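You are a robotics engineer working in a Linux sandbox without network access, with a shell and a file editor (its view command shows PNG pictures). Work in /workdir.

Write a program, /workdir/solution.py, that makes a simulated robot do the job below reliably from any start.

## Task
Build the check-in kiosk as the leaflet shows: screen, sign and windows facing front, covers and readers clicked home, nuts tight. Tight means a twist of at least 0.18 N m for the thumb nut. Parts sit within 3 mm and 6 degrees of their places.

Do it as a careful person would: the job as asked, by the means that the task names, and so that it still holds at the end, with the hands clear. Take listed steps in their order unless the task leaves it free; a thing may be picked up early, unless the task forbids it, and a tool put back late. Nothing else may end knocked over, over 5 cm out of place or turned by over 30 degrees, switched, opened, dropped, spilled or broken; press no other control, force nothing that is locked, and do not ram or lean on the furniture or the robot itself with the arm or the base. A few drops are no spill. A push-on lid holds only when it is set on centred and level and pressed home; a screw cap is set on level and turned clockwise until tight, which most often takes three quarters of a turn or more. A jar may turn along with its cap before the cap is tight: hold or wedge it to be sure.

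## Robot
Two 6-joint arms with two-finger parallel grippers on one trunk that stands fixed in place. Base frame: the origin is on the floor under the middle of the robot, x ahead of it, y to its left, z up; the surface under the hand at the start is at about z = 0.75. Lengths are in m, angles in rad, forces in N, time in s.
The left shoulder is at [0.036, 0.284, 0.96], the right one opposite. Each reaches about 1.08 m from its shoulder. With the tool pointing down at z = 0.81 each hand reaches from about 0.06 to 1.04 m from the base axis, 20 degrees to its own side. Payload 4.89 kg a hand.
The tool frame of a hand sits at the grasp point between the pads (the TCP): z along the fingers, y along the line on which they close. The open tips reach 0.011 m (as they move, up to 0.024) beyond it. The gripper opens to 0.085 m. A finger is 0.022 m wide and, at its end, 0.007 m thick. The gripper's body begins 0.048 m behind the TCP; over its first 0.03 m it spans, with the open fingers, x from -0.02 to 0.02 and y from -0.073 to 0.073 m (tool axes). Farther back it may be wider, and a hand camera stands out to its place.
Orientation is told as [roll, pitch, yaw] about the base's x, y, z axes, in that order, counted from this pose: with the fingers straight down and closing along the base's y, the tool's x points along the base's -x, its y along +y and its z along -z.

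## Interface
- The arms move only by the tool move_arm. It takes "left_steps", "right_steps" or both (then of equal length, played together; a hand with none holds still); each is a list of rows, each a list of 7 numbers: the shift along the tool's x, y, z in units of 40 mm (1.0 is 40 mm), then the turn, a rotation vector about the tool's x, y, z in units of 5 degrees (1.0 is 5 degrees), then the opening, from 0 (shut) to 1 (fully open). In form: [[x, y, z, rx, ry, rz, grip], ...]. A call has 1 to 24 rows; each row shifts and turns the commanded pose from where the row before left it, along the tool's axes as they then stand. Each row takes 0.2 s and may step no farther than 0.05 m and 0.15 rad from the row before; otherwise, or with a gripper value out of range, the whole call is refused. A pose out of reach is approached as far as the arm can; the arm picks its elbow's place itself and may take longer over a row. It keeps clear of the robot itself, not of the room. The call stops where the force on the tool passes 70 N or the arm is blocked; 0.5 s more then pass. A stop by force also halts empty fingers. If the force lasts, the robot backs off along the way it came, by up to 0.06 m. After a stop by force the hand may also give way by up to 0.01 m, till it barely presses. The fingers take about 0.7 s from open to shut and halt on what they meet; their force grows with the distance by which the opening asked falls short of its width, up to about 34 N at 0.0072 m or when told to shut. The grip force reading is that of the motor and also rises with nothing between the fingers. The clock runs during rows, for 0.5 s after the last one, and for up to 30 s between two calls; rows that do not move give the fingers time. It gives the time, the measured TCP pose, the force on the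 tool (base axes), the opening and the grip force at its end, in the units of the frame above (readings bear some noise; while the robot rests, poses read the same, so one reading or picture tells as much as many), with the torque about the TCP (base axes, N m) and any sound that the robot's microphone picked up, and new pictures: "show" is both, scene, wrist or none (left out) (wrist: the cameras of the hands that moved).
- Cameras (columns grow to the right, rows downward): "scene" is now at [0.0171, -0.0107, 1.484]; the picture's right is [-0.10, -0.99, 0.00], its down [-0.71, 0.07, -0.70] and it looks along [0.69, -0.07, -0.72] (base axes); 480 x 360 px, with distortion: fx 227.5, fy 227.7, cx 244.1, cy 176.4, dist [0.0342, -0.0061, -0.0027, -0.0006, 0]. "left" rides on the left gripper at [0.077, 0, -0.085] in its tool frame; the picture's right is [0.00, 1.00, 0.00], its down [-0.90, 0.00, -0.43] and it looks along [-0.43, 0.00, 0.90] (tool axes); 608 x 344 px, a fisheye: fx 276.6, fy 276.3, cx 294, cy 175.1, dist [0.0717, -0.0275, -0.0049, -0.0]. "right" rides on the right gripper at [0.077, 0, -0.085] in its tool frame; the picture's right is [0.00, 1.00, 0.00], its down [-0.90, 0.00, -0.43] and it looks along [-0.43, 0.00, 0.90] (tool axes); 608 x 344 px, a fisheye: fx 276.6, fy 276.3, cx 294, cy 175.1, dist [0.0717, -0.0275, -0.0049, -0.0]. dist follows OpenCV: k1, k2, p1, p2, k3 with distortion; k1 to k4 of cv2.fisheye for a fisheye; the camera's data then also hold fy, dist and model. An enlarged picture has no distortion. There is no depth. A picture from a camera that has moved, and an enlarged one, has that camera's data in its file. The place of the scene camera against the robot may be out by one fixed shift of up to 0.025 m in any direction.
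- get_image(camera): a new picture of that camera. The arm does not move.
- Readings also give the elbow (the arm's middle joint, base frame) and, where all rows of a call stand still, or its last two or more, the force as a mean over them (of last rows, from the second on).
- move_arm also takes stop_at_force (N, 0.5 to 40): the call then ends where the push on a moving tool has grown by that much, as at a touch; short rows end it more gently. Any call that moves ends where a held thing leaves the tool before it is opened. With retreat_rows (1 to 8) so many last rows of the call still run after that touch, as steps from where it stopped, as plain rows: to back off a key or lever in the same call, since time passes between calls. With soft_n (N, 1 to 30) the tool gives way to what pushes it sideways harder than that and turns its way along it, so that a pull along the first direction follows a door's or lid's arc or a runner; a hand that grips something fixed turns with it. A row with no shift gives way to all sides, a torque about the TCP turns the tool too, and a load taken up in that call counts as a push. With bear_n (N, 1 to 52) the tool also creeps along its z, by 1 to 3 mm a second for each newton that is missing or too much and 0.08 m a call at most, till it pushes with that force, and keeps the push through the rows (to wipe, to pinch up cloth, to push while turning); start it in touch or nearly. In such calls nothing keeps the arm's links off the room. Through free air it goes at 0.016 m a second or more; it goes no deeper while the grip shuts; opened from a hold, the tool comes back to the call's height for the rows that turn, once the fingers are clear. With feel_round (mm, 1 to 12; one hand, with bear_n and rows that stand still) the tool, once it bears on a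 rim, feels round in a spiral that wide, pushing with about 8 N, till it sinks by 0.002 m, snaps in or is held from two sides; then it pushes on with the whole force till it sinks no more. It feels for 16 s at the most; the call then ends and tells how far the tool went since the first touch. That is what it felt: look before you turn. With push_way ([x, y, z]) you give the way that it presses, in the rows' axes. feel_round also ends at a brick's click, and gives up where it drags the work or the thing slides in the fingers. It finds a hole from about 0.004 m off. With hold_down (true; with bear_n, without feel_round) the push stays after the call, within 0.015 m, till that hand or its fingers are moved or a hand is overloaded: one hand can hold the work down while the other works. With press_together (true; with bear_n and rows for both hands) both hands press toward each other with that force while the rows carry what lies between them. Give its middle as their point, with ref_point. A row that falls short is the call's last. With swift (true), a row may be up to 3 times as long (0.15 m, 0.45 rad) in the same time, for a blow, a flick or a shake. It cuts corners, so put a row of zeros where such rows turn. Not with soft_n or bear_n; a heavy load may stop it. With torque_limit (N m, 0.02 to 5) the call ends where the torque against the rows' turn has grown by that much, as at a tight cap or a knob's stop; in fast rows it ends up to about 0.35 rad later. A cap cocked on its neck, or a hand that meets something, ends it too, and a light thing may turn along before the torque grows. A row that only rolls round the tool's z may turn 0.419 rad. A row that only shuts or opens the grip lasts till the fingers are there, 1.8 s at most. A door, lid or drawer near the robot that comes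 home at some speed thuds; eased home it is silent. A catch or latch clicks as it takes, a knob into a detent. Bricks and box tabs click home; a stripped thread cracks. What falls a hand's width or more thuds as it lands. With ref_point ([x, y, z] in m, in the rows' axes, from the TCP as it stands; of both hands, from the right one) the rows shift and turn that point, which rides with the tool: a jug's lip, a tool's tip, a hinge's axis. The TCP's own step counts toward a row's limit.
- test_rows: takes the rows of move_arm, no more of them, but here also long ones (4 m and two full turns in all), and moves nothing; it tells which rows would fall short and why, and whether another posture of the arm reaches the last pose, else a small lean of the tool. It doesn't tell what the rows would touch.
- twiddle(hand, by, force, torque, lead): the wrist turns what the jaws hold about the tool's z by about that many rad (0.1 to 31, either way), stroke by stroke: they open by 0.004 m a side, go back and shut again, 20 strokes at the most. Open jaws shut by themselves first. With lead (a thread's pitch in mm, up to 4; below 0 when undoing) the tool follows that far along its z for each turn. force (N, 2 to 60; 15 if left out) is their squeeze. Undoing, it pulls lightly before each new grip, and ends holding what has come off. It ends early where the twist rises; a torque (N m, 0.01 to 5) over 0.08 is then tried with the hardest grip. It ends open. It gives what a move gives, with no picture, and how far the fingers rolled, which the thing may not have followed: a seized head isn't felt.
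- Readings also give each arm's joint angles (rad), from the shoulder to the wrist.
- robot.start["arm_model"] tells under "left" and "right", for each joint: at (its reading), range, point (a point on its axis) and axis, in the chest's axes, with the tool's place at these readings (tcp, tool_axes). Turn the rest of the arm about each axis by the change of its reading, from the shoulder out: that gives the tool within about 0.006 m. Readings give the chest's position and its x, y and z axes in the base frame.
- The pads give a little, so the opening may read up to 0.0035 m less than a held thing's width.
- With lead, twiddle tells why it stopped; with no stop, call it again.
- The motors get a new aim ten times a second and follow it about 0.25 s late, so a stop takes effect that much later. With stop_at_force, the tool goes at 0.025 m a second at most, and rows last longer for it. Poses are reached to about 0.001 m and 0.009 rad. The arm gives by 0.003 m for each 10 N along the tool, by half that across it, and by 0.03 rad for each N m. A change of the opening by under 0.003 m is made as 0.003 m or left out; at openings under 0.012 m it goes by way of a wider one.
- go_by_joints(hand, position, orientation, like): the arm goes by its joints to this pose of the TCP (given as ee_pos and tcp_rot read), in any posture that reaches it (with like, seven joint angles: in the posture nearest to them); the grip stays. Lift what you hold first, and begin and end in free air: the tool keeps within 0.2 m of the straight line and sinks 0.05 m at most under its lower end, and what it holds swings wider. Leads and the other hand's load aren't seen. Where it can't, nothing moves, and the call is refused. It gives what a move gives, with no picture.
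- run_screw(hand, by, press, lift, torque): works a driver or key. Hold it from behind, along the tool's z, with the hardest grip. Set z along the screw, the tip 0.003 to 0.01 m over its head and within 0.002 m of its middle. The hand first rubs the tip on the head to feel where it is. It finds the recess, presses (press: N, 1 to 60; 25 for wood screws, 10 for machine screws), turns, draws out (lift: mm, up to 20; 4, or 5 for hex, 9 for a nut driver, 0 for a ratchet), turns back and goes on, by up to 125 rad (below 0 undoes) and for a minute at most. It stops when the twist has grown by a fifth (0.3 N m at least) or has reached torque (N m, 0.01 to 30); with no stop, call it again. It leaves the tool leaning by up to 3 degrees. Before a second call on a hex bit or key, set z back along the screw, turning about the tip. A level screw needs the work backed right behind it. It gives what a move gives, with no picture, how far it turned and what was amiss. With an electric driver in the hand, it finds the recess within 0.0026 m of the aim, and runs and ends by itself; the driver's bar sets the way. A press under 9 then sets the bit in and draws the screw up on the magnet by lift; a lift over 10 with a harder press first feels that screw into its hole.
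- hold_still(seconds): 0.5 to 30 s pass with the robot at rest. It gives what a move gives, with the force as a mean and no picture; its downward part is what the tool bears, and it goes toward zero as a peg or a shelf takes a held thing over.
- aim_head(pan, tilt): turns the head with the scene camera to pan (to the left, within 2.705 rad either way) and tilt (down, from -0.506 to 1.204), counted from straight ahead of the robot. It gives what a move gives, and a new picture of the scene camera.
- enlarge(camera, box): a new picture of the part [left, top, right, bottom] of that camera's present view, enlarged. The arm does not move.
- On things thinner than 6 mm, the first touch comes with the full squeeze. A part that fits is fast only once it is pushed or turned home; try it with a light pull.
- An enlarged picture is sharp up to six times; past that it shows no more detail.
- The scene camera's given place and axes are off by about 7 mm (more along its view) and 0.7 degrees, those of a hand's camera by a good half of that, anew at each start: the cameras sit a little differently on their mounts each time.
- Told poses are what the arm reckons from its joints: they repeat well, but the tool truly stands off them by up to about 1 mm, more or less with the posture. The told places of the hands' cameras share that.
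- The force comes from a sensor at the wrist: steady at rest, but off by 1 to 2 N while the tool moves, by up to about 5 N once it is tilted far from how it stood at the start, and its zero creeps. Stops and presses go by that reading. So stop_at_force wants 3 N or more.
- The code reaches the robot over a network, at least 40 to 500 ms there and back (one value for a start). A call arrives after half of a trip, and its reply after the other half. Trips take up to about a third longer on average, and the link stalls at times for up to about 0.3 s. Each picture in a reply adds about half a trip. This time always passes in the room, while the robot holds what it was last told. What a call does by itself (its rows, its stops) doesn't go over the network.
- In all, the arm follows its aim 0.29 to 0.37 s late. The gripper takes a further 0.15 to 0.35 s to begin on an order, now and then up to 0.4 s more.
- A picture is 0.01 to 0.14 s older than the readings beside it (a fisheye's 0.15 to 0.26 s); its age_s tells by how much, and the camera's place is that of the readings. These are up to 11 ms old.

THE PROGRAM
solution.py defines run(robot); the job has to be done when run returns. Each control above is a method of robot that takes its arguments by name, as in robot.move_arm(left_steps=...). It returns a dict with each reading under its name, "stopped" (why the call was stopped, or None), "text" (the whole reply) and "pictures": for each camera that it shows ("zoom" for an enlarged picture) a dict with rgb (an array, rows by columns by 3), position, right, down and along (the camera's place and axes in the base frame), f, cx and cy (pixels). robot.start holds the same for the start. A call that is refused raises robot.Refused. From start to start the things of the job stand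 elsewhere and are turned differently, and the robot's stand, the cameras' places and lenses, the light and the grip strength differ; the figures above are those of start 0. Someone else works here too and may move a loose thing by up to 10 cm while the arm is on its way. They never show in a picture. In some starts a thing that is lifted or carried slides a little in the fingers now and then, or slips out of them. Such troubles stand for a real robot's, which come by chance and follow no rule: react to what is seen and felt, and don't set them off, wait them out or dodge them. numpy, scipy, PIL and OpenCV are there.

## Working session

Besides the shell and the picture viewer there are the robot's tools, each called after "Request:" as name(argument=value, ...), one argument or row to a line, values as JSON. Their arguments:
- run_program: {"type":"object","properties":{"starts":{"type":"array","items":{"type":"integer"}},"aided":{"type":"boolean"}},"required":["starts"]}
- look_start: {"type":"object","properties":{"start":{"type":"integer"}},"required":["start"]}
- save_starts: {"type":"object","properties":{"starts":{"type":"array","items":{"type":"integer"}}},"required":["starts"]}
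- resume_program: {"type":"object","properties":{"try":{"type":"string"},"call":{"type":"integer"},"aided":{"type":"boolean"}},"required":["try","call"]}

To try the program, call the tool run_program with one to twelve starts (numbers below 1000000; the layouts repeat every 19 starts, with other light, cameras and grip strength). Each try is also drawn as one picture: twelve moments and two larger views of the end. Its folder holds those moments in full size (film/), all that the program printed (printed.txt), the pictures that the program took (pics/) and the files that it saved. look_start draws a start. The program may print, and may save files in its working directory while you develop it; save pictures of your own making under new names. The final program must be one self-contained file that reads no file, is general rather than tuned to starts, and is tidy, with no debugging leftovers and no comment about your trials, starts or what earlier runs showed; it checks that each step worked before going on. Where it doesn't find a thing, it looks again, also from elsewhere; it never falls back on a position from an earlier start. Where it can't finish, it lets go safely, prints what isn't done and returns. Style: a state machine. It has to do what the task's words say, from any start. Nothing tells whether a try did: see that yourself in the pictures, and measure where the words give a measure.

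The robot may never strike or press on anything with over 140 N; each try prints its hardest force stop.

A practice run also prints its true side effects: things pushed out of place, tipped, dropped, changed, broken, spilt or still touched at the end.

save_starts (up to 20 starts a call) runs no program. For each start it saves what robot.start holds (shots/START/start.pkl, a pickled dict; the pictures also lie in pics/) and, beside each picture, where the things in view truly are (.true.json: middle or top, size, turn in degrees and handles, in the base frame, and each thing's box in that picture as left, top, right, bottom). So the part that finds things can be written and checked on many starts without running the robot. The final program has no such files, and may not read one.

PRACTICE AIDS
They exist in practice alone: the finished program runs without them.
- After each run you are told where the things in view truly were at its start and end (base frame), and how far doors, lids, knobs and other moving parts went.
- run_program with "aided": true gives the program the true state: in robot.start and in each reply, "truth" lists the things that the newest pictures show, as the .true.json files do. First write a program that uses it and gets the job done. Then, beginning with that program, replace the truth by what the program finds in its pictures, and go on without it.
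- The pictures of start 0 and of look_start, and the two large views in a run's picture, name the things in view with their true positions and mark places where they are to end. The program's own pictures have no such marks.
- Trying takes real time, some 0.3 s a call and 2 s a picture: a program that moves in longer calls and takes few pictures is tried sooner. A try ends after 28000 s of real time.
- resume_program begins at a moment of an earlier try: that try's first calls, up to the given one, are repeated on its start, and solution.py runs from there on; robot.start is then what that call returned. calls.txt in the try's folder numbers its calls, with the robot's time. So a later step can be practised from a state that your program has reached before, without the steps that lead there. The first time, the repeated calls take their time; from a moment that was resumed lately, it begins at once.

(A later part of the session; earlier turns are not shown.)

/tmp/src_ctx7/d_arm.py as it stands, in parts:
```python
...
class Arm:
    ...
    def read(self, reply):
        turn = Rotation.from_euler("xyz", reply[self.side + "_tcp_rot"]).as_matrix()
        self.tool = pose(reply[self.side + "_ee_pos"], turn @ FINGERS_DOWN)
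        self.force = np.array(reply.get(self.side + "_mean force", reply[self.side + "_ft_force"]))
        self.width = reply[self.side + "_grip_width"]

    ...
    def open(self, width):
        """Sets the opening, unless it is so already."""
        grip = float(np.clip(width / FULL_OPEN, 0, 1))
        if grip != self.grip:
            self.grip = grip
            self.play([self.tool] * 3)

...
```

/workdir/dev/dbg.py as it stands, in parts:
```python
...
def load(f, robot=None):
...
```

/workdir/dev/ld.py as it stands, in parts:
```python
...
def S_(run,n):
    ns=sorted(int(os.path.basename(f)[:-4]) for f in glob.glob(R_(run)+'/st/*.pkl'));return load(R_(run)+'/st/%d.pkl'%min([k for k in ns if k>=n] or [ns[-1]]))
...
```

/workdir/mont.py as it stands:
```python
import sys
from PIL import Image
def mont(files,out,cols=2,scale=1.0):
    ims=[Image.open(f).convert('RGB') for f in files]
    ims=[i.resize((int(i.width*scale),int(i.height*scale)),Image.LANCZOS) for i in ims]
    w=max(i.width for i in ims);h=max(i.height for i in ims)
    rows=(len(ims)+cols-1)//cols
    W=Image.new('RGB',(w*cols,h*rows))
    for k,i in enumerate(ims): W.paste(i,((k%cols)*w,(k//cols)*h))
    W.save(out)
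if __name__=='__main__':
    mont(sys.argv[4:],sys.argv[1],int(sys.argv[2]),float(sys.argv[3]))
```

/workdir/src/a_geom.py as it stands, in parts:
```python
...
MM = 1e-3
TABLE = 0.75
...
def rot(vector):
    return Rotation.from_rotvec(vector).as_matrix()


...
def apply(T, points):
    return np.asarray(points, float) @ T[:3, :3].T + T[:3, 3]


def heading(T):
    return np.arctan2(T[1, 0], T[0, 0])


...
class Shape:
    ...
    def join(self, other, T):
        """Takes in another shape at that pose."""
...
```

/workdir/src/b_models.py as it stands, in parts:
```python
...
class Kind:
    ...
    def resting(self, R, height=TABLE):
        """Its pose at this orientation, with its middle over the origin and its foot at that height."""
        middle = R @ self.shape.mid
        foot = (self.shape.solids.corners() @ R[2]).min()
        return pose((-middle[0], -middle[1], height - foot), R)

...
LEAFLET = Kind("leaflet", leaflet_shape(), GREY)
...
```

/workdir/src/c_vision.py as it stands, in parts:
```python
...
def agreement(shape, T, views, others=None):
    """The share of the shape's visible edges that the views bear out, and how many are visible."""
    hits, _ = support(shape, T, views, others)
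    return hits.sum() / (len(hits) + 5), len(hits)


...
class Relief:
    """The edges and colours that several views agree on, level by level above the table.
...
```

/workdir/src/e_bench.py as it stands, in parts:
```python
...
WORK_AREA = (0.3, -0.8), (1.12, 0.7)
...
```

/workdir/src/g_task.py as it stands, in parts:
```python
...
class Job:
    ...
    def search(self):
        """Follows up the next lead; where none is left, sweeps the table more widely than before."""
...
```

```bash
cd /workdir && sed -n 331,610p src/g_task.py
```

```text
        sizes = np.abs((self.held @ turns)[:, 1, :3]) @ kind.shape.size
        errors = np.abs(sizes - sizes[0] + move.width - arm.width)
        errors[0] -= 0.5 * MM
        thing.felt = np.ptp(sizes) > MM and errors.min() < 0.6 * MM
        thing.pose = thing.pose @ turns[errors.argmin()]
        if not stuck and errors.argmin() == 0 and arm.width < move.width + 1.2 * MM:
            thing.fumbles.clear()
            return State.CARRY
        arm.go(move.pick, step=0.004, stop_at_force=4)
        self.fumbled()
        return State.LOOK

    def started(self):
        """Whether the part stands in the mouth of its place already, the right way round."""
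        off, turn = gap(self.arm.tool, self.target(self.height()))
        return self.final and self.height() < self.place.depth and off < 4 * MM and turn < 0.15

    def target(self, height):
        """The tool pose that holds the part so high above where the move ends."""
        goal = self.bench.base @ self.place.pose if self.final else self.move.end.pose
        kind = self.thing.kind
        if kind.round:
            planned = self.move.put @ self.held
            upright = Z if planned[:3, 2] @ goal[:3, 2] > 0 else -Z
            axes = rot(swing(planned[:3, 2], goal[:3, :3] @ upright)) @ planned[:3, :3]
            T = pose(apply(goal, kind.shape.mid) - axes @ kind.shape.mid, axes) @ inv(self.held)
        else:
            T = min(goal @ kind.same @ inv(self.held), key=lambda T: gap(T, self.move.put)[1])
        return shifted(T, Z * height)

    def carry(self):
        if not (self.park(self.arm.other) and self.travel(self.arm, self.target(self.move.end.rise))):
            return State.CARRY
        return State.ALIGN if self.final else State.HAND_OVER if self.move.sequel else State.LAY_DOWN

    def follow(self, views):
        """Updates how the part sits between the pads."""
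        tool = self.arm.tool
        self.held = inv(tool) @ slide(self.thing.kind.shape, tool @ self.held, tool, views,
                                      self.bench.obstacles(self.thing))

    def lay_down(self):
        arm, shape = self.arm, self.thing.kind.shape
        self.follow([arm.look(apply(arm.tool @ self.held, shape.mid), norm(shape.size) / 2 + 0.015)])
        arm.go(self.target(0.008), step=0.005, stop_at_force=4)
        if self.holding():
            arm.go(self.target(-0.006), step=0.0008, stop_at_force=3)
        if not self.holding():
            return State.LAY_DOWN
        self.let_go()
        return State.LOOK

    def hand_over(self):
        giver, taker, sequel, shape = self.arm, self.arm.other, self.move.sequel, self.thing.kind.shape
        grip, radius = inv(sequel.start.pose) @ sequel.pick, norm(shape.size) / 2 + 0.015
        if not self.travel(taker, backed_off(giver.tool @ self.held @ grip)):
            return State.HAND_OVER
        taker.open(sequel.width + 0.016)
        views = [arm.look(apply(giver.tool @ self.held, shape.mid), radius) for arm in (giver, taker)]
        self.follow(views)
        T = fit(shape, giver.tool @ self.held, views[1:], (3, 2, 1.5, 1), weight=belief((2, 2, 2, 0.4, 0.4, 0.4)))
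        taker.go(backed_off(T @ grip), rest=0)
        if self.holding() and not taker.go(T @ grip, step=0.005, stop_at_force=5)["stopped"]:
            taker.open(0)
            if abs(taker.width - sequel.width) < 2.5 * MM:
                giver.open(self.move.width + 0.016)
                giver.go(backed_off(giver.tool), step=0.008)
                self.arm, self.move, self.held, self.final = taker, sequel, inv(grip), True
                return State.CARRY
            taker.open(sequel.width + 0.016)
        taker.go(backed_off(taker.tool), step=0.008)
        return State.HAND_OVER

    def let_go(self):
        arm, move = self.arm, self.move
        self.thing.pose, self.held = arm.tool @ self.held, None
        arm.open(max(move.width + move.end.opening, 0.014))
        arm.go(shifted(arm.tool, way_up(arm.tool) * min(move.end.rise, 0.06)), step=0.008)

    # ---- fitting

    def height(self):
        """How far above its seat the part is."""
        return self.arm.tool[2, 3] - self.target(0)[2, 3]

    def down(self):
        return [float(v) for v in -self.arm.tool[2, :3]]

    def second_view(self, target, screens):
        """The other hand's view, set right by the kiosk in it, in a list that is empty where that hand is away."""
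        bench, helper = self.bench, self.arm.other
        if self.parked(helper):
            return []
        view = helper.look(target, norm(self.thing.kind.shape.size) / 2 + 0.05)
        poses = around(bench.base, target, view.pose[:3, :3].T, (6, 6, 0.5), (0.5, 0.5, 0.25))
        seen = fit(bench.kiosk, hunt(bench.kiosk, poses, [view], 0.4, screens), [view], (1.5, 1.5, 1, 1), screens,
                   belief((2, 2, 2, 0.3, 0.3, 0.3)))
        view.tool = bench.base @ inv(seen) @ view.tool
        return [view]

    def bring_helper(self):
        """Takes the other hand's camera to a new side from which it sees the held part well."""
        arm, helper, shape = self.arm, self.arm.other, self.thing.kind.shape
        tool = self.target(self.place.depth + 15 * MM)
        middle = apply(tool @ self.held, shape.mid)
        screens = self.bench.obstacles(self.thing).grown(5 * MM) + arm.body(tool)
        used = unit(apply(helper.tool, CAMERA[:3, 3]) - middle) * (not self.parked(helper))
        sides = [side for side in telling_sides(shape, tool @ self.held, tool, screens) if side @ used < 0.85]
        obstacles = self.obstacles(helper)
        for roll in range(0, 360, 20 if self.place.kind is NUT else 360):
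            obstacles += arm.body(self.target(0) @ turned(Z, roll))
        self.take_up(helper, middle - 0.01 * Z, sides, obstacles)

    def align(self):
        arm, bench, place, shape = self.arm, self.bench, self.place, self.thing.kind.shape
        self.bring_helper()
        wide = 25 * MM, 0.14, (3, 3, 1, 0.1, 0.1, 2)
        close = 12 * MM, norm(shape.size[:2]) / 2 + 0.03, (1, 1, 0.2, 0.05, 0.05, 0.2)
        for count, (above, radius, spread) in enumerate([wide] + [close] * 3):
            if arm.go(self.target(place.depth + above), step=0.01)["stopped"] or not self.holding():
                return State.BACK_OUT
            entry = apply(bench.base @ place.pose, (place.depth + above) * Z)
            view, load, before = arm.look(entry, radius), self.load(arm).at(arm.tool), self.held
            bench.base = fit(bench.kiosk, bench.base, [view], (3, 2, 1.5, 1, 1), load, belief(spread))
            if agreement(bench.kiosk, bench.base, [view], load)[0] < 0.3:
                return State.FIND_BASE
            self.follow([view] + self.second_view((entry + apply(arm.tool @ self.held, shape.mid)) / 2, load))
            if count and shape.travel(before, self.held) < 2.5 * MM:
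                break
        arm.go(self.target(place.depth + 4 * MM), step=0.004, rest=3)
        self.free, arm.heard = arm.force, ""
        return State.THREAD if place.ends else State.ENTER

    def enter(self):
        arm, place = self.arm, self.place
        arm.go(self.target(place.depth - 3.5 * MM), step=0.001, rest=3)
        if arm.force[2] - self.free[2] > 3 and self.holding():
            arm.play([arm.tool] * 2, bear_n=8, feel_round=3, push_way=self.down())
        if self.height() > place.depth - 2 * MM:
            return State.BACK_OUT
        return State.TIGHTEN if place.kind is NUT else State.PRESS

    def poised(self, x, y, z):
        """The tool pose that holds a long part off its entry by x, and by y and z at either end (mm)."""
        place = self.place
        entry = shifted(self.bench.base @ place.pose, place.depth * Z)
        axes = rot(swing(X, np.array([2 * place.ends[0], y[1] - y[0], z[1] - z[0]])))
        return entry @ pose(np.array([x, np.mean(y), np.mean(z)]) * MM, axes) @ inv(entry) @ self.target(place.depth)

    def dips(self, above, *below):
        """Whether the part sinks to these poses without meeting anything; if not, it is raised again."""
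        arm = self.arm
        arm.go(above, step=0.003, rest=3)
        free = arm.force
        for T in below:
            if arm.go(T, step=0.001, rest=3)["stopped"] or arm.force[2] - free[2] > 1.8:
                arm.go(above, step=0.002, rest=0)
                return False
        return True

    def thread(self):
        """Feels one end of a long part into its post, and then the other."""
        back, depths = self.place.ends[1], (3, -2.5, -5)
        for x, y in HOPS:
            if not self.holding() or self.dips(*(self.poised(x + back, (y, y), (z, z + 8)) for z in depths)):
                for dx, dy in HOPS:
                    poses = [self.poised(x + dx - back, (y, y + dy), (-5, z)) for z in depths]
                    if not self.holding() or self.dips(*poses):
                        self.arm.go(self.poised(x + dx / 2, (y, y + dy), (-7, -7)), step=0.001, rest=3)
                        return State.PRESS
                break
        return State.BACK_OUT

    def press(self):
        arm, place, snags = self.arm, self.place, 0
        while self.height() > 4 * MM and snags < 2 and self.holding():
            way = 0.2 * MM * (arm.force - self.free) * (1, 1, 0) - Z * min(self.height() - 2 * MM, 0.028)
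            snags += bool(arm.go(shifted(arm.tool, way), step=0.004, rest=3, stop_at_force=8)["stopped"])
        for push in (place.push, place.push + 14):
            if not self.holding() or self.height() > 0.035:
                break
            arm.play([arm.tool] * 8, bear_n=push, push_way=self.down())
            self.home = "snap" in arm.heard if place.clicks else self.height() < 2.5 * MM
            if self.home:
                return State.RELEASE
        return State.BACK_OUT

    def back_out(self):
        """Draws a part that does not go in up again, to try anew or to grip it anew."""
        arm, move = self.arm, self.move
        arm.go(shifted(arm.tool, Z * 3 * MM), step=0.002)
        free = shifted(arm.tool, Z * max(move.end.rise - self.height(), 0))
        if arm.go(free, step=0.005, stop_at_force=12)["stopped"] and self.holding():
            arm.play([arm.tool] * 8, bear_n=self.place.push, push_way=self.down())
            self.home = self.place.kind is not NUT
            return State.RELEASE
        self.misfits += 1
        if self.misfits < 3:
            return State.ALIGN
        self.move, self.final = plan_aside(self.bench, self.thing, move), False
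        return State.CARRY

    def tighten(self):
        arm, move = self.arm, self.move
        height = self.height()
        self.thing.pose, self.held = arm.tool @ self.held, inv(move.put) @ move.end.pose
        far, turn = gap(arm.tool, self.target(height))
        if far > 1.2 * MM or turn > 0.025:
            arm.open(move.width + 0.01)
            arm.go(self.target(height), step=0.002)
            arm.open(0)
        for _ in range(5):
            reason = arm.call("twiddle", hand=arm.side, by=31, force=20, torque=NUT_TORQUE, lead=1)["stopped"]
            if reason:
                break
        self.home = "torque" in (reason or "")
        self.let_go()
        return State.CHECK

    def release(self):
        self.let_go()
        return State.CHECK

    def in_place(self):
        kind, goal = self.place.kind, self.bench.base @ self.place.pose
        T = self.thing.pose
        turn = (min(angle(T[:3, 2], (goal @ S)[:3, 2]) for S in kind.same) if kind.round
                else min(gap(T, goal @ S)[1] for S in kind.same))
        return norm(self.thing.middle - apply(goal, kind.shape.mid)) < 2.5 * MM and turn < np.radians(4.5)

    def check(self):
        arm, bench, place, thing = self.arm, self.bench, self.place, self.thing
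        shape = place.kind.shape
        views = [arm.look(thing.middle, max(norm(shape.size) / 2 + 0.03, 0.07))]
        bench.base = fit(bench.kiosk, bench.base, views, (2, 1.5, 1, 1), thing.boxes,
                         belief((1, 1, 0.3, 0.05, 0.05, 0.3)))
        views += self.second_view(thing.middle, thing.boxes)
        self.park(arm.other)
        goal, others = bench.base @ place.pose, bench.obstacles(thing)
        poses = around(goal, goal[:3, 3], (Z, goal[:3, 0], Y), (25, 12, 0), (1, 1, 1))
        guesses = (0.08, goal), (0, hunt(shape, poses, views, 0.5, others))
        fits = [(bonus, fit(shape, T, views, (2, 1.5, 1, 1), others, belief((1, 1, 3, 1, 1, 2))))
                for bonus, T in guesses]
        thing.pose = max(fits, key=lambda entry: entry[0] + agreement(shape, entry[1], views, others)[0])[1]
        seen = agreement(shape, thing.pose, views, others)[0] > SEEN
        return self.accept() if self.home and seen and self.in_place() else State.LOOK

    def accept(self):
        self.bench.loose.remove(self.thing)
        self.bench.add_fitted(self.place)
        return State.NEXT

    def finish(self):
        for arm in self.arms:
            self.park(arm)
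        return State.DONE

    def give_up(self):
        """Sets down what is held, at a free spot if there is a way to one, and says what is left to do."""
        arm = self.arm
        print("Not done:", ", ".join(place.kind.name for place in LEAFLET_STEPS if place not in self.bench.fitted))
        if self.held is not None:
            self.move, self.final = plan_aside(self.bench, self.thing, self.move), False
            self.carry()
            arm.go(shifted(arm.tool, Z * (TABLE - arm.tool[2, 3])), step=0.002, stop_at_force=3)
            self.let_go()
        return State.FINISH


def run(robot):
    job, state = Job(robot), State.SURVEY
    while state is not State.DONE:
        state = job.step(state)
```

```bash
cd /workdir && cat dev/dbg.py dev/ld.py dev/sub.py; cat /tmp/t.py; nproc; free -m
```

```text
# ---- development harness
import pickle, os, time, io, sys, traceback
np.set_printoptions(precision=3, suppress=True, linewidth=220)
G = globals()
def log(*a):
    print(*a, file=open('log.txt', 'a'))
def _ids():
    ids = {id(v): ('g', k) for k, v in G.items() if isinstance(v, (Kind,)) or (isinstance(v, type) and v.__module__ == __name__)}
    ids.update({id(p): ('p', i) for i, p in enumerate(LEAFLET_STEPS)})
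    ids.update({id(b[0]): ('b', i) for i, b in enumerate(BOARDS)})
    ids.update({id(s): ('s', s.name) for s in State})
    return ids
def dump(obj, f):
    ids = _ids()
    class P(pickle.Pickler):
        def persistent_id(self, o):
            if isinstance(o, Proxy): return ('r', 0)
            if isinstance(o, View): return ('v', o.file, o.camera.side)
            return ids.get(id(o))
    P(open(f, 'wb')).dump(obj)
def load(f, robot=None):
    pend = []
    class U(pickle.Unpickler):
        def persistent_load(self, k):
            if k[0] == 'v':
                v = loadview(k[1]); pend.append((v, k[2])); return v
            return {'g': lambda: G[k[1]], 'p': lambda: LEAFLET_STEPS[k[1]], 'b': lambda: BOARDS[k[1]][0], 's': lambda: State.__members__.get(k[1], State.DONE), 'r': lambda: robot}[k[0]]()
    job, state = U(open(f, 'rb')).load()
    if 'first_views' not in job.__dict__:
        d = os.path.dirname(os.path.dirname(f)) + '/vw/'; job.first_views = [loadview(d + '%d.pkl' % n) for n in sorted(int(x[:-4]) for x in os.listdir(d))[:32] if n < 110]
        pend += [(v, v.camera.side) for v in job.first_views]
    if job.bench.boards and job.bench.__dict__.get('safe_ground') is None: job.bench.mark_ground()
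    for t in job.bench.loose + [job.thing] * (job.thing is not None): t.__dict__.setdefault('fumbles', []); t.__dict__.setdefault('felt', False); t.__dict__.setdefault('jams', [])
    for v, side in pend: v.camera = [a for a in job.arms if a.side == side][0].camera
    return job, state
def loadview(f):
    d = pickle.load(open(f, 'rb')); c = Camera(); c.mount, c.plate, c.side = d['mount'], d['plate'], d['side']
    d['rgb'] = cv2.imdecode(d['png'], 1)
    v = View(d, d['tool'], c, Boxes(*d['fingers'])); v.file = f; v.truth = d.get('truth'); return v
class Proxy:
    def __init__(s, robot, n=0): s.r, s.n, s.start, s.truth, s.t, s.state = robot, n, robot.start, None, 0, None; s.Refused = robot.Refused
    def __getattr__(s, name):
        def f(**k):
            r = getattr(s.r, name)(**k); s.n += 1; s.truth = r.get('truth') or s.truth; s.t = r.get('t', s.t)
            open('texts.txt', 'a').write('#%d %s %s\n%s\n' % (s.n, name, {a: (b if 'steps' not in a else len(b)) for a, b in k.items()}, r['text']))
            if name != 'enlarge':
                side = k.get('hand') or ('left' if 'left_steps' in k else 'right')
                if s.state in VERBOSE or r['stopped'] or r.get('heard'):
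                    h = job_.height() * 1e3 if job_.held is not None and job_.move is not None and s.state not in ('GRASP','CARRY','LIFT') else np.nan
                    log('    #%d %s %s h=%.1f F=%s M=%s w=%.1f %s %s' % (s.n, name[:4], ','.join('%s=%s' % (a, b) for a, b in k.items() if a in ('stop_at_force', 'bear_n', 'feel_round', 'soft_n', 'by')),
                          h + (r[side + '_ee_pos'][2] - [a for a in job_.arms if a.side == side][0].tool[2, 3]) * 1e3, np.round(r.get(side + '_mean force', r[side + '_ft_force']), 1), np.round(r[side + '_moment'], 2), r[side + '_grip_width'] * 1e3, str(r['stopped'] or '').replace('stopped in row ', '').replace('the force on the tool changed by as much as was asked; the commanded pose now lies on the row', 'TOUCH')[:60], r.get('heard') or ''))
            return r
        return f
_look = Arm.look
def look_(self, *a, **k):
    v = _look(self, *a, **k); os.makedirs('vw', exist_ok=True); v.file = os.path.abspath('vw/%d.pkl' % self.robot.n); self.camera.side = self.side
    pickle.dump(dict(png=cv2.imencode('.png', v.rgb)[1], f=v.f, cx=v.centre[0] + .5, cy=v.centre[1] + .5, tool=v.tool, mount=self.camera.mount, plate=self.camera.plate, side=self.side,
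                     fingers=(v.fingers.mid, v.fingers.half, v.fingers.axes), truth=self.robot.truth), open(v.file, 'wb'))
    audit(self, v)
    return v
TRUE = {'power pack': 'power pack', 'ballast block': 'ballast block', 'post': 'frame post', 'sill': 'tablet sill', 'tablet': 'check-in tablet', 'rail': 'frame rail', 'sign': 'header sign', 'orange reader': 'ticket scanner', 'blue reader': 'card reader'}
seen_at = {}; events = []
def audit(arm, v, held=False):
    truth = arm.robot.truth or []; job = job_
    if held:
        T = v.tool @ job.held; m = apply(T, job.thing.kind.shape.mid); ts = [t for t in truth if t['name'] == TRUE.get(job.thing.kind.name, job.thing.kind.name)]
        if ts:
            t = min(ts, key=lambda t: norm(m - t['centre'])); e = (t['centre'] - m) @ v.tool[:3, :3] * 1e3; tilt = np.degrees(np.arccos(np.clip(T[2, 2], -1, 1)))
            if norm(e) > 2.5 or abs(tilt - t['tilt']) % 176 > 3.6:
                events.append('%d OFF %s %s tilt %d/%d' % (arm.robot.n, job.thing.kind.name, e.round(1), tilt, t['tilt'])); log('    ' + events[-1])
    for t in truth:
        name = t['name']
        if job.thing is not None and name == TRUE.get(job.thing.kind.name, job.thing.kind.name) and (arm.robot.state not in ('LOOK', 'APPROACH') or job.visits[State.GRASP]): seen_at.setdefault(name, []).append(t['centre']); continue
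        if name in seen_at and min(norm(np.subtract(t['centre'], c)) for c in seen_at[name]) > .004 and len(seen_at[name]) > (name in ('ballast block', 'frame post', 'thumb nut') or 'board' in name):
            events.append('%d MOVED %s %s from %s' % (arm.robot.n, name, t['centre'], seen_at[name][-1])); log('    ' + events[-1])
        if t['centre'] not in seen_at.setdefault(name, []): seen_at[name].append(t['centre'])
Arm.look = look_
def d6(A, B):
    return '%s %s' % (np.round((B[:3, 3] - A[:3, 3]) * 1e3, 1), np.round(np.degrees(rotvec(B[:3, :3] @ A[:3, :3].T)), 1))
_follow = Job.follow
def follow_(self, views):
    was = self.held; _follow(self, views); sh = self.thing.kind.shape; o = self.bench.obstacles(self.thing); M = pose(sh.mid); tool = self.arm.tool
    log('    follow', ' '.join('%.2f>%.2f/%d' % (agreement(sh, tool @ was, [v], o)[0], *agreement(sh, tool @ self.held, [v], o)) for v in views), d6(was @ M, self.held @ M),
        'kiosk', ' '.join('%.2f/%d' % agreement(self.bench.kiosk, self.bench.base, [v], self.load(self.arm).at(tool)) for v in views))
    audit(self.arm, views[0], True)
Job.follow = follow_
_in_place = Job.in_place
def in_place_(self):
    r = _in_place(self); M = pose(self.thing.kind.shape.mid); goal = self.bench.base @ self.place.pose
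    log('    in_place', r, d6(min(goal @ self.thing.kind.same, key=lambda T: gap(T, self.thing.pose)[1]) @ M, self.thing.pose @ M)); return r
Job.in_place = in_place_
def run(robot):
    try: run_(robot)
    except Exception: print('CRASH', ''.join(traceback.format_exc().splitlines(True)[-7:])[-700:])
def run_(robot):
    global job_, RESUME, UNTIL, DROPS
    os.makedirs('st', exist_ok=True)
    if isinstance(RESUME, list):
        def off(r):
            j = load('/workdir/runs/%s/st/%d.pkl' % r[0][:2])[0]; return sum(norm(a.tool[:3, 3] - robot.start[a.side + '_ee_pos']) for a in j.arms)
        r = min(RESUME, key=off); RESUME, UNTIL = r[:2]; DROPS = r[2] if len(r) > 2 else {}
    if RESUME:
        proxy = Proxy(robot, RESUME[1]); job, state = load('/workdir/runs/%s/st/%d.pkl' % RESUME[:2], proxy)
        if len(RESUME) > 2: state = State[RESUME[2]]
    else:
        proxy = Proxy(robot); job, state = Job(proxy), State.SURVEY
    for o, k, v in ((job, 'lost_at', None), (job, 'home', False), (job, 'free', job.arms[0].force), (job, 'sweeps', 0), (job, 'leads', []), (job, 'robot', proxy), (job, 'misfits', 0), (job.arms[0], 'heard', ''), (job.arms[1], 'heard', '')): o.__dict__.setdefault(k, v)
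    if job.move is not None: job.move.__dict__.setdefault('sequel', None)
    job_ = job; t0 = time.time(); c0 = time.process_time(); trail = []
    while state is not State.DONE:
        if not os.path.exists('st/%d.pkl' % proxy.n): dump((job, state), 'st/%d.pkl' % proxy.n)
        if state is State.NEXT and len(job.bench.fitted) >= UNTIL: break
        if state.name in FORCE: state = State[FORCE.pop(state.name)]
        proxy.state = state.name; n = proxy.n; held, base = job.held, job.bench.base; thing = job.thing; was = thing.pose if thing else None
        if state is State.CARRY and job.held is not None and DROPS and job.place.kind.name in DROPS: drop(job, DROPS.pop(job.place.kind.name))
        if state is State.CARRY and job.held is not None and job.holding() and job.place not in dropped and CHANCE:
            dropped.append(job.place); rng = np.random.default_rng([SEED, len(job.bench.fitted), int(abs(job.bench.base[1, 3]) * 1e2)])
            if rng.random() < CHANCE.get(job.place.kind.name, CHANCE['']): casual(job, rng)
        new = job.step(state); note = ''
        if state is State.NEXT and job.place: note = '==== %s t=%d real=%d cpu=%d' % (job.place.kind.name, proxy.t, time.time() - t0, time.process_time() - c0)
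        if state is State.PLAN and job.move: note = '%s cost %.1f w %d tilt %d %d final %s' % (job.move.arm.side, job.move.cost, job.move.width * 1e3, *[np.degrees(angle(T[:3, 2], -Z)) for T in (job.move.pick, job.move.put)], job.final) + (' HAND' if job.move.sequel else '')
        if state in (State.LOOK, State.APPROACH) and thing and new is not State.SEARCH: note = d6(shifted(was, was[:3, :3] @ thing.kind.shape.mid), shifted(thing.pose, thing.pose[:3, :3] @ thing.kind.shape.mid))
        if state is State.SEARCH and job.thing: note = 'found %s up %s' % (job.thing.middle.round(3), job.thing.pose[2, :3])
        if base is not None and job.bench.base is not None and base is not job.bench.base: note += ' base ' + d6(base, job.bench.base)
        log('%d %s %s' % (n, state.name, note)); trail.append(state.name[:2] if state is not State.NEXT else '\n%d %s' % (n, job.place.kind.name if job.place else ''))
        state = new
    usual = ('LO PL AP GR CA AL EN PR RE CH ', 'LO PL AP GR CA AL EN TI CH ', 'LO PL AP GR CA AL TH PR RE CH ', ' ', 'LO PL AP GR CA LA LO PL AP GR CA AL EN PR RE CH ')
    usual += tuple(u.replace('LO PL AP GR CA ', 'LO PL AP GR CA ' + r, 1) for u in usual for r in ('LO PL AP GR CA ', 'SE LO PL AP GR CA '))
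    print([x for x in ' '.join(trail).split('\n') if ' '.join(w for w in x.split(' ') if w.isupper() or not w).replace('LO PL LO', 'LO').replace('GR LI CA', 'GR CA') not in usual and not x.endswith(' FI')][1:])
    print(events[:24])
    print('END t=%d real=%d cpu=%d' % (proxy.t, time.time() - t0, time.process_time() - c0))
def drop(job, how):
    # lets the part go on purpose: how = (share of the way to its place, roll about its length in degrees, height or None)
    arm = job.arm; rng = np.random.default_rng(SEED + arm.robot.n); s, roll, low = how or (rng.uniform(0.15, 0.95), rng.uniform(-25, 25), None)
    job.park(arm.other); goal = job.target(job.move.end.rise)
    p = arm.tool[:3, 3] * (1 - s) + goal[:3, 3] * s; p[0] = max(p[0], job.bench.base[0, 3] - .09)
    for z, sign in itertools.product(np.arange(low or max(arm.tool[2, 3], goal[2, 3]), 1.25, 0.02), (1, -1)):
        axes = (arm.tool if s < .5 else goal)[:3, :3]; T = pose((*p[:2], z), rot(axes @ (job.held[:3, 0] if not job.thing.kind.round else Y) * np.radians(roll * sign)) @ axes)
        if arm.reaches(T) and arm.reaches(backed_off(T)) and (hand_boxes(FULL_OPEN) + job.load(arm)).at(T).clearance(job.obstacles(arm)) > 0.012 and job.travel(arm, T): break
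    arm.open(job.move.width + 0.02)
    if abs(roll) > 25 and not job.thing.kind.round: arm.go(backed_off(arm.tool) @ turned(Z, 0), step=0.03); arm.go(pose(arm.tool[:3, 3] + .05 * Z, axes))
    arm.open(0); log('    DROPPED at', arm.tool[:3, 3].round(3), s, roll)
def casual(job, rng):
    arm = job.arm; job.park(arm.other); up = way_up(job.move.pick); u = rng.random()
    if u < .6: arm.go(shifted(job.move.pick, up * max(job.move.start.rise * (u < .3), rng.uniform(0.005, 0.12))) if u < .45 else shifted(arm.tool, up * .01), step=.01)
    else:
        corners = plan_path(arm, job.target(job.move.end.rise), job.obstacles(arm), job.load(arm)) or [arm.tool]
        path = [T for A, B in zip([arm.tool] + corners, corners) for T in arm.line(A, B, .02)]
        arm.play(path[:int(len(path) * rng.uniform(.3, 1)) + 1])
    arm.open(job.move.width + 0.02); arm.open(0); log('    DROPPED at', arm.tool[:3, 3].round(3)); events.append('drop ' + job.place.kind.name[:6])
dropped = []; CHANCE = {}; FORCE = {}
DROPS = {}; SEED = 0
RESUME = None; UNTIL = 99; VERBOSE = ('PUSH', 'HAND_OVER', 'ENTER', 'PRESS', 'TIGHTEN', 'THREAD')
exec(open('/workdir/dev/lib.py').read());exec(open('/workdir/dev/dbg.py').read())
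def R_(run): return glob.glob('/workdir/runs/%03d_*'%int(run))[0] if str(run).isdigit() else '/workdir/runs/'+run
def S_(run,n):
    ns=sorted(int(os.path.basename(f)[:-4]) for f in glob.glob(R_(run)+'/st/*.pkl'));return load(R_(run)+'/st/%d.pkl'%min([k for k in ns if k>=n] or [ns[-1]]))
def V_(run,a,b):
    ns=sorted(int(os.path.basename(f)[:-4]) for f in glob.glob(R_(run)+'/vw/*.pkl'));return [loadview(R_(run)+'/vw/%d.pkl'%n) for n in ns if a<=n<=b]
def show(run,a,b,size=500,cols=3,plain=False,gain=1.5):
    ims=[]
    for v in V_(run,a,b):
        n=int(os.path.basename(v.file)[:-4]);job,st=S_(run,n);items=[]
        if job.thing is not None: items.append((job.thing.kind.shape,v.tool@job.held if job.held is not None else job.thing.pose))
        if job.bench.base is not None: items.append((job.bench.kiosk,job.bench.base))
        im=draw(v,[] if plain else items,gain,size);cv2.putText(im,str(n),(5,15),0,.5,(255,255,0));ims.append(im)
    save('a',ims,min(cols,len(ims)))
NAMES={PACK:'power pack',BLOCK:'ballast block',POST:'frame post',SILL:'tablet sill',TABLET:'check-in tablet',RAIL:'frame rail',SIGN:'header sign',ROLL:'label roll',HOLDER:'stylus holder',STYLUS:'stylus',COVER:'ballast cover',NUT:'thumb nut'}
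def err(kind,T,truth):
    m=apply(T,kind.shape.mid);ts=[t for t in truth or [] if t['name']==NAMES.get(kind)];tilt=np.degrees(np.arccos(np.abs(T[2,:3]).max()))
    if not ts: return 'tilt %.1f'%tilt
    t=min(ts,key=lambda t:norm(m-t['centre']));return '%s tilt %.1f/%d yaw %.1f'%(((m-t['centre'])*1e3).round(1),tilt,t['tilt'],(np.degrees(heading(T))-t['yaw']+45)%90-45)
def states(run,name):
    ns=sorted(int(os.path.basename(f)[:-4]) for f in glob.glob(R_(run)+'/st/*.pkl'));L=[l.split() for l in open(R_(run)+('/log.txt' if os.path.exists(R_(run)+'/log.txt') else '/printed.txt')) if l[0].isdigit()]
    return [(int(a[0]),int(b[0])) for a,b in zip(L,L[1:]) if a[1]==name]
def sub(p,*pairs):
    p='/workdir/'+p;s=open(p).read()
    for a,b in zip(pairs[::2],pairs[1::2]):
        assert a in s,(p,a);s=s.replace(a,b)
    open(p,'w').write(s)
def between(p,a,b,new):
    p='/workdir/'+p;s=open(p).read();i=s.index(a);j=s.index(b,i) if b else len(s);open(p,'w').write(s[:i]+new+s[j:])
exec(open('/workdir/dev/ld.py').read())
run='032_start22'
job,st=S_(run,199);b=job.bench;th=job.thing;k=th.kind;sh=k.shape;o=b.obstacles(th);views=V_(run,195,199)
print(st,th.pose,err(k,th.pose,views[-1].truth),len(views))
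for x in b.loose: print(x.kind.name,x.middle,err(x.kind,x.pose,views[-1].truth),'%.2f'%likelihood(x.kind,x.pose,job.first_views,b.obstacles(x)))
T=locate(k,th.pose,views,o);print(likelihood(k,T,views,o),agreement(sh,T,views,o),top_tint(k,T,views,o),err(k,T,views[-1].truth))
save('a',[draw(v,[(sh,T)],1,600) for v in views+V_(run,200,213)[:4]],3)
2
               total        used        free      shared  buff/cache   available
Mem:            3984         372        2939          13         922        3612
Swap:              0           0           0
```

```bash
cd /workdir && cat > /tmp/t.py <<'E'
exec(open('/workdir/dev/ld.py').read())
run='032_start22'
job,st=S_(run,199);b=job.bench
print(b.fixtures.mid,b.fixtures.half,b.fixtures.axes[1])
for x in b.boards: print(x.kind.name,x.middle,np.degrees(heading(x.pose)))
for x in b.loose: print(x.kind.name,x.middle)
seen={}
for v in job.first_views:
    for t in v.truth or []: seen[t['name']+str(t['centre'])]=t
for t in seen.values(): print({k:t[k] for k in ('name','centre','yaw','tilt','size') if k in t})
E
OMP_NUM_THREADS=1 python /tmp/t.py; cat dev/lib.py
```

```text
[[0.9   0.    0.55 ]
 [0.58  0.4   0.886]] [[0.7   1.    0.2  ]
 [0.24  0.012 0.161]] [[-0.     0.866  0.5  ]
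 [-1.    -0.    -0.   ]
 [ 0.    -0.5    0.866]]
frame board [0.707 0.316 0.764] -89.6263931888948
small parts board [ 0.705 -0.311  0.77 ] -89.50528779024552
post [0.766 0.216 0.846]
post [0.766 0.407 0.846]
tablet [0.83  0.312 0.812]
sign [0.767 0.317 0.783]
ballast cover [0.586 0.312 0.784]
rail [0.703 0.311 0.77 ]
printer cover [ 0.738 -0.312  0.779]
blue reader [ 0.74  -0.229  0.783]
stylus [ 0.817 -0.235  0.805]
orange reader [ 0.84  -0.317  0.773]
label roll [ 0.575 -0.086  0.765]
thumb nut [ 0.594 -0.352  0.766]
thumb nut [ 0.61  -0.274  0.766]
stylus holder [ 0.898 -0.37   0.771]
{'name': 'kiosk base', 'centre': [0.742, -0.027, 0.772], 'yaw': -100.0, 'tilt': 0, 'size': [0.26, 0.2, 0.045]}
{'name': 'ballast block', 'centre': [0.632, -0.503, 0.765], 'yaw': -80.0, 'tilt': 0, 'size': [0.05, 0.028, 0.03]}
{'name': 'ballast block', 'centre': [0.739, -0.384, 0.774], 'yaw': -21.0, 'tilt': 0, 'size': [0.05, 0.028, 0.03]}
{'name': 'power pack', 'centre': [0.53, -0.223, 0.765], 'yaw': 84.0, 'tilt': 0, 'size': [0.062, 0.028, 0.03]}
{'name': 'frame post', 'centre': [0.765, 0.408, 0.845], 'yaw': -90.0, 'tilt': 0, 'size': [0.024, 0.022, 0.172]}
{'name': 'frame post', 'centre': [0.765, 0.216, 0.845], 'yaw': -90.0, 'tilt': 0, 'size': [0.024, 0.022, 0.172]}
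{'name': 'tablet sill', 'centre': [0.524, 0.209, 0.758], 'yaw': 92.0, 'tilt': 0, 'size': [0.172, 0.02, 0.016]}
{'name': 'check-in tablet', 'centre': [0.83, 0.312, 0.811], 'yaw': -90.0, 'tilt': 0, 'size': [0.172, 0.009, 0.105]}
{'name': 'frame rail', 'centre': [0.703, 0.312, 0.769], 'yaw': -90.0, 'tilt': 0, 'size': [0.216, 0.024, 0.021]}
{'name': 'header sign', 'centre': [0.765, 0.312, 0.782], 'yaw': -90.0, 'tilt': 0, 'size': [0.1, 0.006, 0.046]}
{'name': 'label roll', 'centre': [0.576, -0.084, 0.764], 'yaw': 43.0, 'tilt': 0, 'size': [0.038, 0.038, 0.028]}
{'name': 'stylus holder', 'centre': [0.894, -0.375, 0.77], 'yaw': 157.0, 'tilt': 0, 'size': [0.022, 0.022, 0.04]}
{'name': 'stylus', 'centre': [0.817, -0.237, 0.806], 'yaw': -90.0, 'tilt': 0, 'size': [0.009, 0.009, 0.095]}
{'name': 'ballast cover', 'centre': [0.585, 0.312, 0.777], 'yaw': -90.0, 'tilt': 0, 'size': [0.207, 0.045, 0.036]}
{'name': 'thumb nut', 'centre': [0.61, -0.274, 0.766], 'yaw': -171.0, 'tilt': 0, 'size': [0.028, 0.028, 0.015]}
{'name': 'thumb nut', 'centre': [0.593, -0.352, 0.766], 'yaw': -90.0, 'tilt': 0, 'size': [0.028, 0.028, 0.015]}
import sys,pickle,glob,os,time; sys.path.insert(0,'/workdir/dev')
from tools import save,ortho
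from collections import defaultdict
for f in sorted(glob.glob('/workdir/src/*.py')): exec(compile(open(f).read(),f,'exec'))
np.set_printoptions(precision=3,suppress=True,linewidth=200)
def draw(v,items,gain=1.3,size=None):
    im=np.clip(v.rgb*float(gain),0,255).astype('u1')
    for k,(shape,T) in enumerate(items):
        pts,_,_=shape.outline(apply(inv(T),v.pose[:3,3]));P=apply(T,pts);P=P[v.shows(P)]
        for u in v.project(P)[0]: cv2.circle(im,tuple(np.round(u*8).astype(int)),9,[(0,255,0),(255,0,255),(0,255,255)][k%3],-1,cv2.LINE_AA,3)
    return im if size is None else cv2.resize(im,(size,size),interpolation=cv2.INTER_AREA)
def drawboxes(im,v,B,col=(255,255,0)):
    C=B.corners().reshape(-1,8,3)
    for c in C:
        u=v.project(c)[0]
        for i in range(8):
            for b in(1,2,4):
                if not i&b: cv2.line(im,tuple(np.round(u[i]).astype(int)),tuple(np.round(u[i|b]).astype(int)),col,1,cv2.LINE_AA)
    return im
def loadviews(f):
    d=pickle.load(open(f,'rb'));M={'left':Camera(),'right':Camera()};V=defaultdict(list)
    for p in d['views']:
        fb=finger_boxes(p['w']);fb.half+=.002
        v=View(p,p['tool'],M[p['side']],fb.at(p['tool']));v.p=p;v.side=p['side'];V[p['tag']].append(v)
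    return V,M,d['truth']
def loadall(st):
    V,M,truth=loadviews(f'runs/008_start{st}/pics.pkl');cal=pickle.load(open(f'runs/008_start{st}/cal.pkl','rb'))
    for s in M: M[s].mount,M[s].plate,B=cal[s]
    return V,M,truth,loadbench(st)
KINDS={k.name:k for k in LOOSE_KINDS}
def loadbench(st):
    d=pickle.load(open(f'runs/008_start{st}/bench.pkl','rb'));b=Bench();b.base=d['base'];b.fixtures=Boxes(*d['fix'])
    b.loose=[Thing(KINDS[n],T) for n,T in d['loose']];b.boards=[Thing(KINDS[n],T) for n,T in d['boards']]
    return b
def crop(v,p,r,size=150,items=()):
    u,d=v.project(p[None]);k=size/(2*r*v.f/d[0]);A=np.array([[k,0,size/2-k*u[0,0]],[0,k,size/2-k*u[0,1]]])
    im=cv2.warpAffine(np.clip(v.rgb*1.3,0,255).astype('u1'),A,(size,size),flags=cv2.INTER_CUBIC if k>1 else cv2.INTER_LINEAR)
    for j,(shape,T) in enumerate(items):
        pts,_,_=shape.outline(apply(inv(T),v.pose[:3,3]));P=apply(T,pts);P=P[v.shows(P)]
        for q in v.project(P)[0]: cv2.circle(im,tuple(np.round((A[:,:2]@q+A[:,2])*8).astype(int)),7,[(0,255,0),(255,0,255)][j%2],-1,cv2.LINE_AA,3)
    return im
def face(v,T,y,ex,ez,res=.25,grid=10):
    gx,gz=np.meshgrid(np.arange(ex[0],ex[1],res),np.arange(ez[1],ez[0],-res));P=apply(T,np.stack([gx,0*gx+y,gz],-1)*MM);u,_=v.project(P)
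    im=cv2.remap(np.clip(v.rgb*1.6,0,255).astype('u1'),u[...,0].astype('f4'),u[...,1].astype('f4'),cv2.INTER_CUBIC)
    for x in range(-200,200,grid):
        k=int((x-ex[0])/res)
        if 0<=k<im.shape[1]: im[::4,k]=(255,255,0)
        k=int((ez[1]-x)/res)
        if 0<=k<im.shape[0]: im[k,::4]=(255,255,0);cv2.putText(im,str(x),(0,k),0,.35,(255,255,0))
    return im
def dims(shape,items,reaches=(2,1.5,1.5,1,1),fix=(),weight=None):
    """items: [(T, views, others)] ; fits each pose and the shared face places"""
    import copy;shape=copy.deepcopy(shape)
    c,al,n1,n2,r,ow=shape._columns();corner=c+(n1+n2)*r[:,None];keys={};cols=np.full((len(c),3),-1);dirs=np.tile(np.eye(3),(len(c),1,1))
    for i in range(len(c)):
        mark=(n1[i]==n2[i]).all() and n1[i].any()
        rod=not n1[i].any() or np.abs(al[i]).max()<0.9999 or (np.abs(n2[i]).max()<0.9999)
        if rod: continue
        for k in range(3):
            if abs(al[i,k])<0.01: cols[i,k]=keys.setdefault((int(ow[i]),'m' if mark else 'b','xyz'[k],round(corner[i,k]*1e3,2)),len(keys))
    Ts=[T for T,_,_ in items];m=6*len(Ts);n=m+len(keys);x=np.zeros(n)
    for reach in reaches:
        H=np.zeros((n,n));g=np.zeros(n)
        for j,(_,views,others) in enumerate(items):
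            T=Ts[j]
            for v,pts,nrm,found,st,idx in matches(shape,T,views,reach*MM,others):
                P=apply(T,pts);e,way=v.misses(P,nrm,found);J=np.zeros((len(e),n));J[:,6*j:6*j+3]=way;J[:,6*j+3:6*j+6]=np.cross(P-T[:3,3],way);wl=way@T[:3,:3]
                for k in range(3):
                    ok=cols[idx,k]>=0;J[np.flatnonzero(ok),m+cols[idx,k][ok]]=wl[ok,k]
                w=st/(1+(e/(0.3*reach*MM))**2)**2/(0.1*MM+.3*v.project(P)[1]/v.f)**2;H+=J.T@(J*w[:,None]);g+=J.T@(w*e)
        pr=np.r_[np.ones(m),np.full(len(keys),1/(1*MM)**2)]
        for k,i in keys.items():
            if k in fix: pr[m+i]=1e14
        g[m:]-=pr[m:]*x[m:];d=np.linalg.solve(H+np.diag(pr),g);x+=d
        Ts=[pose(T[:3,3]+d[6*j:6*j+3],rot(d[6*j+3:6*j+6])@T[:3,:3]) for j,T in enumerate(Ts)]
        for k in range(3):
            ok=cols[:,k]>=0;shape.samples[ok,k]+=d[m+cols[ok,k]]
    out=defaultdict(list)
    for k,i in sorted(keys.items()):
        if H[m+i,m+i]>3/(0.3*MM)**2: out[k[:2]].append('%s %g>%.2f'%(k[2],k[3],k[3]+x[m+i]*1e3))
    for k,v in out.items(): print('  ',k[0],k[1],' | '.join(v))
    return Ts
def closeups():
    V=defaultdict(list);MR,ML=pickle.load(open('dev/mounts1.pkl','rb'));NOM=pose([0.077,0,-0.0837],CAMERA[:3,:3]);c=Camera();c.mount=NOM@MR;l=Camera();l.mount=NOM@ML
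    for p in pickle.load(open('runs/005_start1/pics.pkl','rb')):
        V[p['tag']].append(View(p,p['tool'],l if p['tag'] in('lboard','post','postfoot','sill','rail','sign','lbase') else c,finger_boxes(p['w']).at(p['tool'])))
    return V
class Mock:
    def __init__(s,st): s.start=pickle.load(open(f'shots/{int(st)%19}/start.pkl','rb'))
def mockarms(st):
    r=Mock(st);R=Arm(r,'right');L=Arm(r,'left');R.other=L;L.other=R;R.tool=R.parked;L.tool=L.parked;return [R,L]
```

```bash
cd /workdir && ls shots | head -30; python - <<'E'
import json,glob
for s in range(19):
    fs=glob.glob(f'shots/{s}/pics/*scene*.true.json') or glob.glob(f'shots/{s}/**/*scene*.true.json',recursive=True)
    d=json.load(open(fs[0]));d=d if isinstance(d,list) else d.get('things',d)
    if s==0: print([t['name'] for t in d])
    print(s,[(t['name'],t.get('centre',t.get('top')),t.get('yaw')) for t in d if 'leaf' in t['name'] or 'board' in t['name'] or 'base' in t['name']])
E
for r in runs/02[0-9]_* runs/03*; do echo -n "$r:$(ls $r/vw 2>/dev/null | sort -n | head -1) "; done
```

```text
0
1
10
11
12
13
14
15
16
17
18
2
3
4
5
6
7
8
9
['kiosk base', 'ballast block', 'ballast block', 'power pack', 'frame post', 'frame post', 'tablet sill', 'check-in tablet', 'frame rail', 'header sign', 'label roll', 'stylus holder', 'stylus', 'ballast cover', 'thumb nut', 'thumb nut']
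0 [('kiosk base', [0.702, -0.128, 0.772], -177.0)]
1 [('kiosk base', [0.702, 0.069, 0.772], -95.0)]
2 [('kiosk base', [0.74, -0.025, 0.772], 178.0)]
3 [('kiosk base', [0.742, -0.027, 0.772], -100.0)]
4 [('kiosk base', [0.723, -0.002, 0.772], 92.0)]
5 [('kiosk base', [0.676, -0.044, 0.772], -91.0)]
6 [('kiosk base', [0.58, -0.104, 0.772], -85.0)]
7 [('kiosk base', [0.612, -0.09, 0.772], -154.0)]
8 [('kiosk base', [0.615, -0.027, 0.772], 25.0)]
9 [('kiosk base', [0.707, -0.161, 0.772], -102.0)]
10 [('kiosk base', [0.595, -0.075, 0.772], -104.0)]
11 [('kiosk base', [0.678, -0.115, 0.772], 5.0)]
12 [('kiosk base', [0.756, 0.057, 0.772], 78.0)]
13 [('kiosk base', [0.69, -0.041, 0.772], -91.0)]
14 [('kiosk base', [0.601, -0.122, 0.772], 100.0)]
15 [('kiosk base', [0.811, -0.116, 0.772], -90.0)]
16 [('kiosk base', [0.745, -0.047, 0.772], -84.0)]
17 [('kiosk base', [0.754, 0.002, 0.772], -88.0)]
18 [('kiosk base', [0.582, -0.066, 0.772], 71.0)]
runs/020_start2:105.pkl runs/021_start11:5.pkl runs/021_start12:5.pkl runs/021_start15:5.pkl runs/021_start16:5.pkl runs/021_start18:5.pkl runs/021_start4:5.pkl runs/021_start5:5.pkl runs/021_start6:5.pkl runs/021_start8:5.pkl runs/021_start9:5.pkl runs/022_start11:5.pkl runs/022_start4:5.pkl runs/022_start5:5.pkl runs/022_start6:5.pkl runs/022_start8:5.pkl runs/022_start9:5.pkl runs/023_start5:311.pkl runs/024_start4:194.pkl runs/025_start4:194.pkl runs/026_start10:5.pkl runs/026_start12:5.pkl runs/026_start13:5.pkl runs/026_start14:5.pkl runs/026_start16:5.pkl runs/026_start17:5.pkl runs/027_start10:269.pkl runs/028_start10:269.pkl runs/029_start12:284.pkl runs/030_start10:269.pkl runs/031_start10:269.pkl runs/032_start19:5.pkl runs/032_start20:5.pkl runs/032_start22:5.pkl runs/032_start24:5.pkl runs/032_start27:5.pkl runs/032_start36:5.pkl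 
```

```bash
cd /workdir && ls runs/032_start22 runs/032_start22/film | head -40; python mont.py a 2 1.5 shots/3/pics/*scene.png shots/0/pics/*scene.png 2>&1 | tail -1; ls v
```

```text
runs/032_start22:
calls.txt
film
film.png
log.txt
pics
printed.txt
solution.py
st
texts.txt
vw

runs/032_start22/film:
00_0s.png
01_23s.png
02_54s.png
03_77s.png
04_109s.png
05_137s.png
06_225s.png
07_279s.png
08_348s.png
09_433s.png
10_620s.png
11_736s.png
ValueError: unknown file extension: 
a.png
b.png
s0_left.png
s0_right.png
s0_scene.png
scenes0.png
scenes1.png
```

```bash
cd /workdir && python mont.py a.png 2 1.5 shots/3/pics/*scene.png shots/0/pics/*scene.png 2>&1 | tail -1
cat > dev/t8.py <<'E'
# survey regression: leaflet
exec(open('/workdir/dev/ld.py').read())
RUNS=['021_start11','021_start12','021_start15','021_start16','021_start18','021_start4','021_start5','021_start6','021_start8','021_start9','026_start10','026_start13','026_start14','026_start17','032_start19','032_start20','032_start22','032_start24','032_start27','032_start36']
for run in (sys.argv[1:] or RUNS):
    job,st=S_(run,150);b=job.bench;V=job.first_views;t0=time.time()
    relief=Relief(V,*WORK_AREA)
    stance = LEAFLET.resting(rot(X * np.radians(-30)), TABLE + 4 * MM)
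    c=relief.search(LEAFLET,[stance],8,range(-130,-50))
    c=sorted([(agreement(LEAFLET.shape,T,V),s,T) for s,T in c],key=lambda e:-e[0][0])
    print(run,' | '.join('%.2f/%d %d %s %d'%(*a,s,apply(T,LEAFLET.shape.mid)[:2].round(2),np.degrees(heading(T))) for a,s,T in c[:3]),'%.0fs'%(time.time()-t0))
E
OMP_NUM_THREADS=1 python dev/t8.py
```

```text
021_start11 0.37/1475 110 [ 0.97 -0.12] -85 | 0.35/1494 100 [ 0.97 -0.09] -85 | 0.33/1478 110 [ 0.97 -0.11] -88 2s
021_start12 0.40/1293 98 [0.98 0.08] -89 | 0.35/1245 99 [0.99 0.07] -89 | 0.24/2580 102 [0.76 0.22] -96 2s
021_start15 0.54/923 97 [ 1.05 -0.14] -90 | 0.53/899 102 [ 1.05 -0.13] -90 | 0.46/984 96 [ 1.05 -0.21] -90 2s
021_start16 0.56/1090 103 [ 1.02 -0.03] -96 | 0.44/1051 110 [ 1.02 -0.02] -96 | 0.39/1090 96 [ 1.01 -0.11] -96 1s
021_start18 0.50/1952 132 [ 0.87 -0.09] -94 | 0.44/1893 124 [ 0.87 -0.05] -94 | 0.43/1915 120 [ 0.87 -0.07] -94 1s
021_start4 0.54/1107 119 [1.01 0.07] -106 | 0.53/1111 106 [1.01 0.05] -106 | 0.45/1135 106 [1.   0.03] -106 2s
021_start5 0.21/2168 113 [0.65 0.1 ] -90 | 0.20/2208 101 [0.65 0.18] -90 | 0.20/2431 99 [0.81 0.08] -92 2s
021_start6 0.49/2094 136 [ 0.85 -0.08] -94 | 0.45/2137 121 [ 0.85 -0.09] -92 | 0.42/2063 132 [ 0.85 -0.06] -92 2s
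021_start8 0.49/1724 124 [ 0.91 -0.07] -100 | 0.42/1731 131 [ 0.92 -0.05] -100 | 0.33/777 126 [0.44 0.31] -90 2s
021_start9 0.36/1307 96 [ 0.98 -0.13] -86 | 0.36/1330 93 [ 0.98 -0.1 ] -86 | 0.35/1398 100 [ 0.98 -0.17] -85 2s
026_start10 0.59/1919 133 [ 0.88 -0.1 ] -89 | 0.42/1909 138 [ 0.88 -0.08] -89 | 0.33/715 131 [0.4  0.11] -90 2s
026_start13 0.65/1535 132 [ 0.96 -0.01] -91 | 0.52/1517 116 [0.96 0.  ] -91 | 0.50/1520 119 [ 0.96 -0.05] -91 2s
026_start14 0.54/1738 123 [ 0.92 -0.16] -84 | 0.47/1753 131 [ 0.92 -0.12] -84 | 0.46/1754 136 [ 0.92 -0.14] -84 1s
026_start17 0.56/1108 111 [ 1.01 -0.04] -98 | 0.45/1084 110 [ 1.01 -0.02] -98 | 0.41/1041 105 [ 1.01 -0.01] -98 1s
032_start19 0.47/1119 119 [ 1.   -0.16] -86 | 0.46/1120 103 [ 1.   -0.14] -86 | 0.44/1090 109 [ 1.   -0.13] -88 2s
032_start20 0.63/1554 118 [0.96 0.05] -84 | 0.48/1523 108 [0.96 0.03] -84 | 0.46/1585 131 [0.95 0.07] -84 2s
032_start22 0.23/1470 103 [0.58 0.4 ] -90 | 0.23/1497 105 [0.58 0.38] -90 | 0.22/1556 114 [0.58 0.33] -90 2s
032_start24 0.66/1629 135 [ 0.93 -0.01] -86 | 0.47/1608 125 [ 0.93 -0.04] -86 | 0.44/1686 123 [0.93 0.04] -86 2s
032_start27 0.51/1730 126 [ 0.91 -0.06] -100 | 0.42/1769 117 [ 0.91 -0.09] -100 | 0.40/1753 120 [ 0.92 -0.01] -100 2s
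032_start36 0.52/1089 111 [ 1.01 -0.04] -98 | 0.51/1047 114 [ 1.01 -0.02] -98 | 0.45/1142 107 [ 1.  -0.1] -98 2s
```

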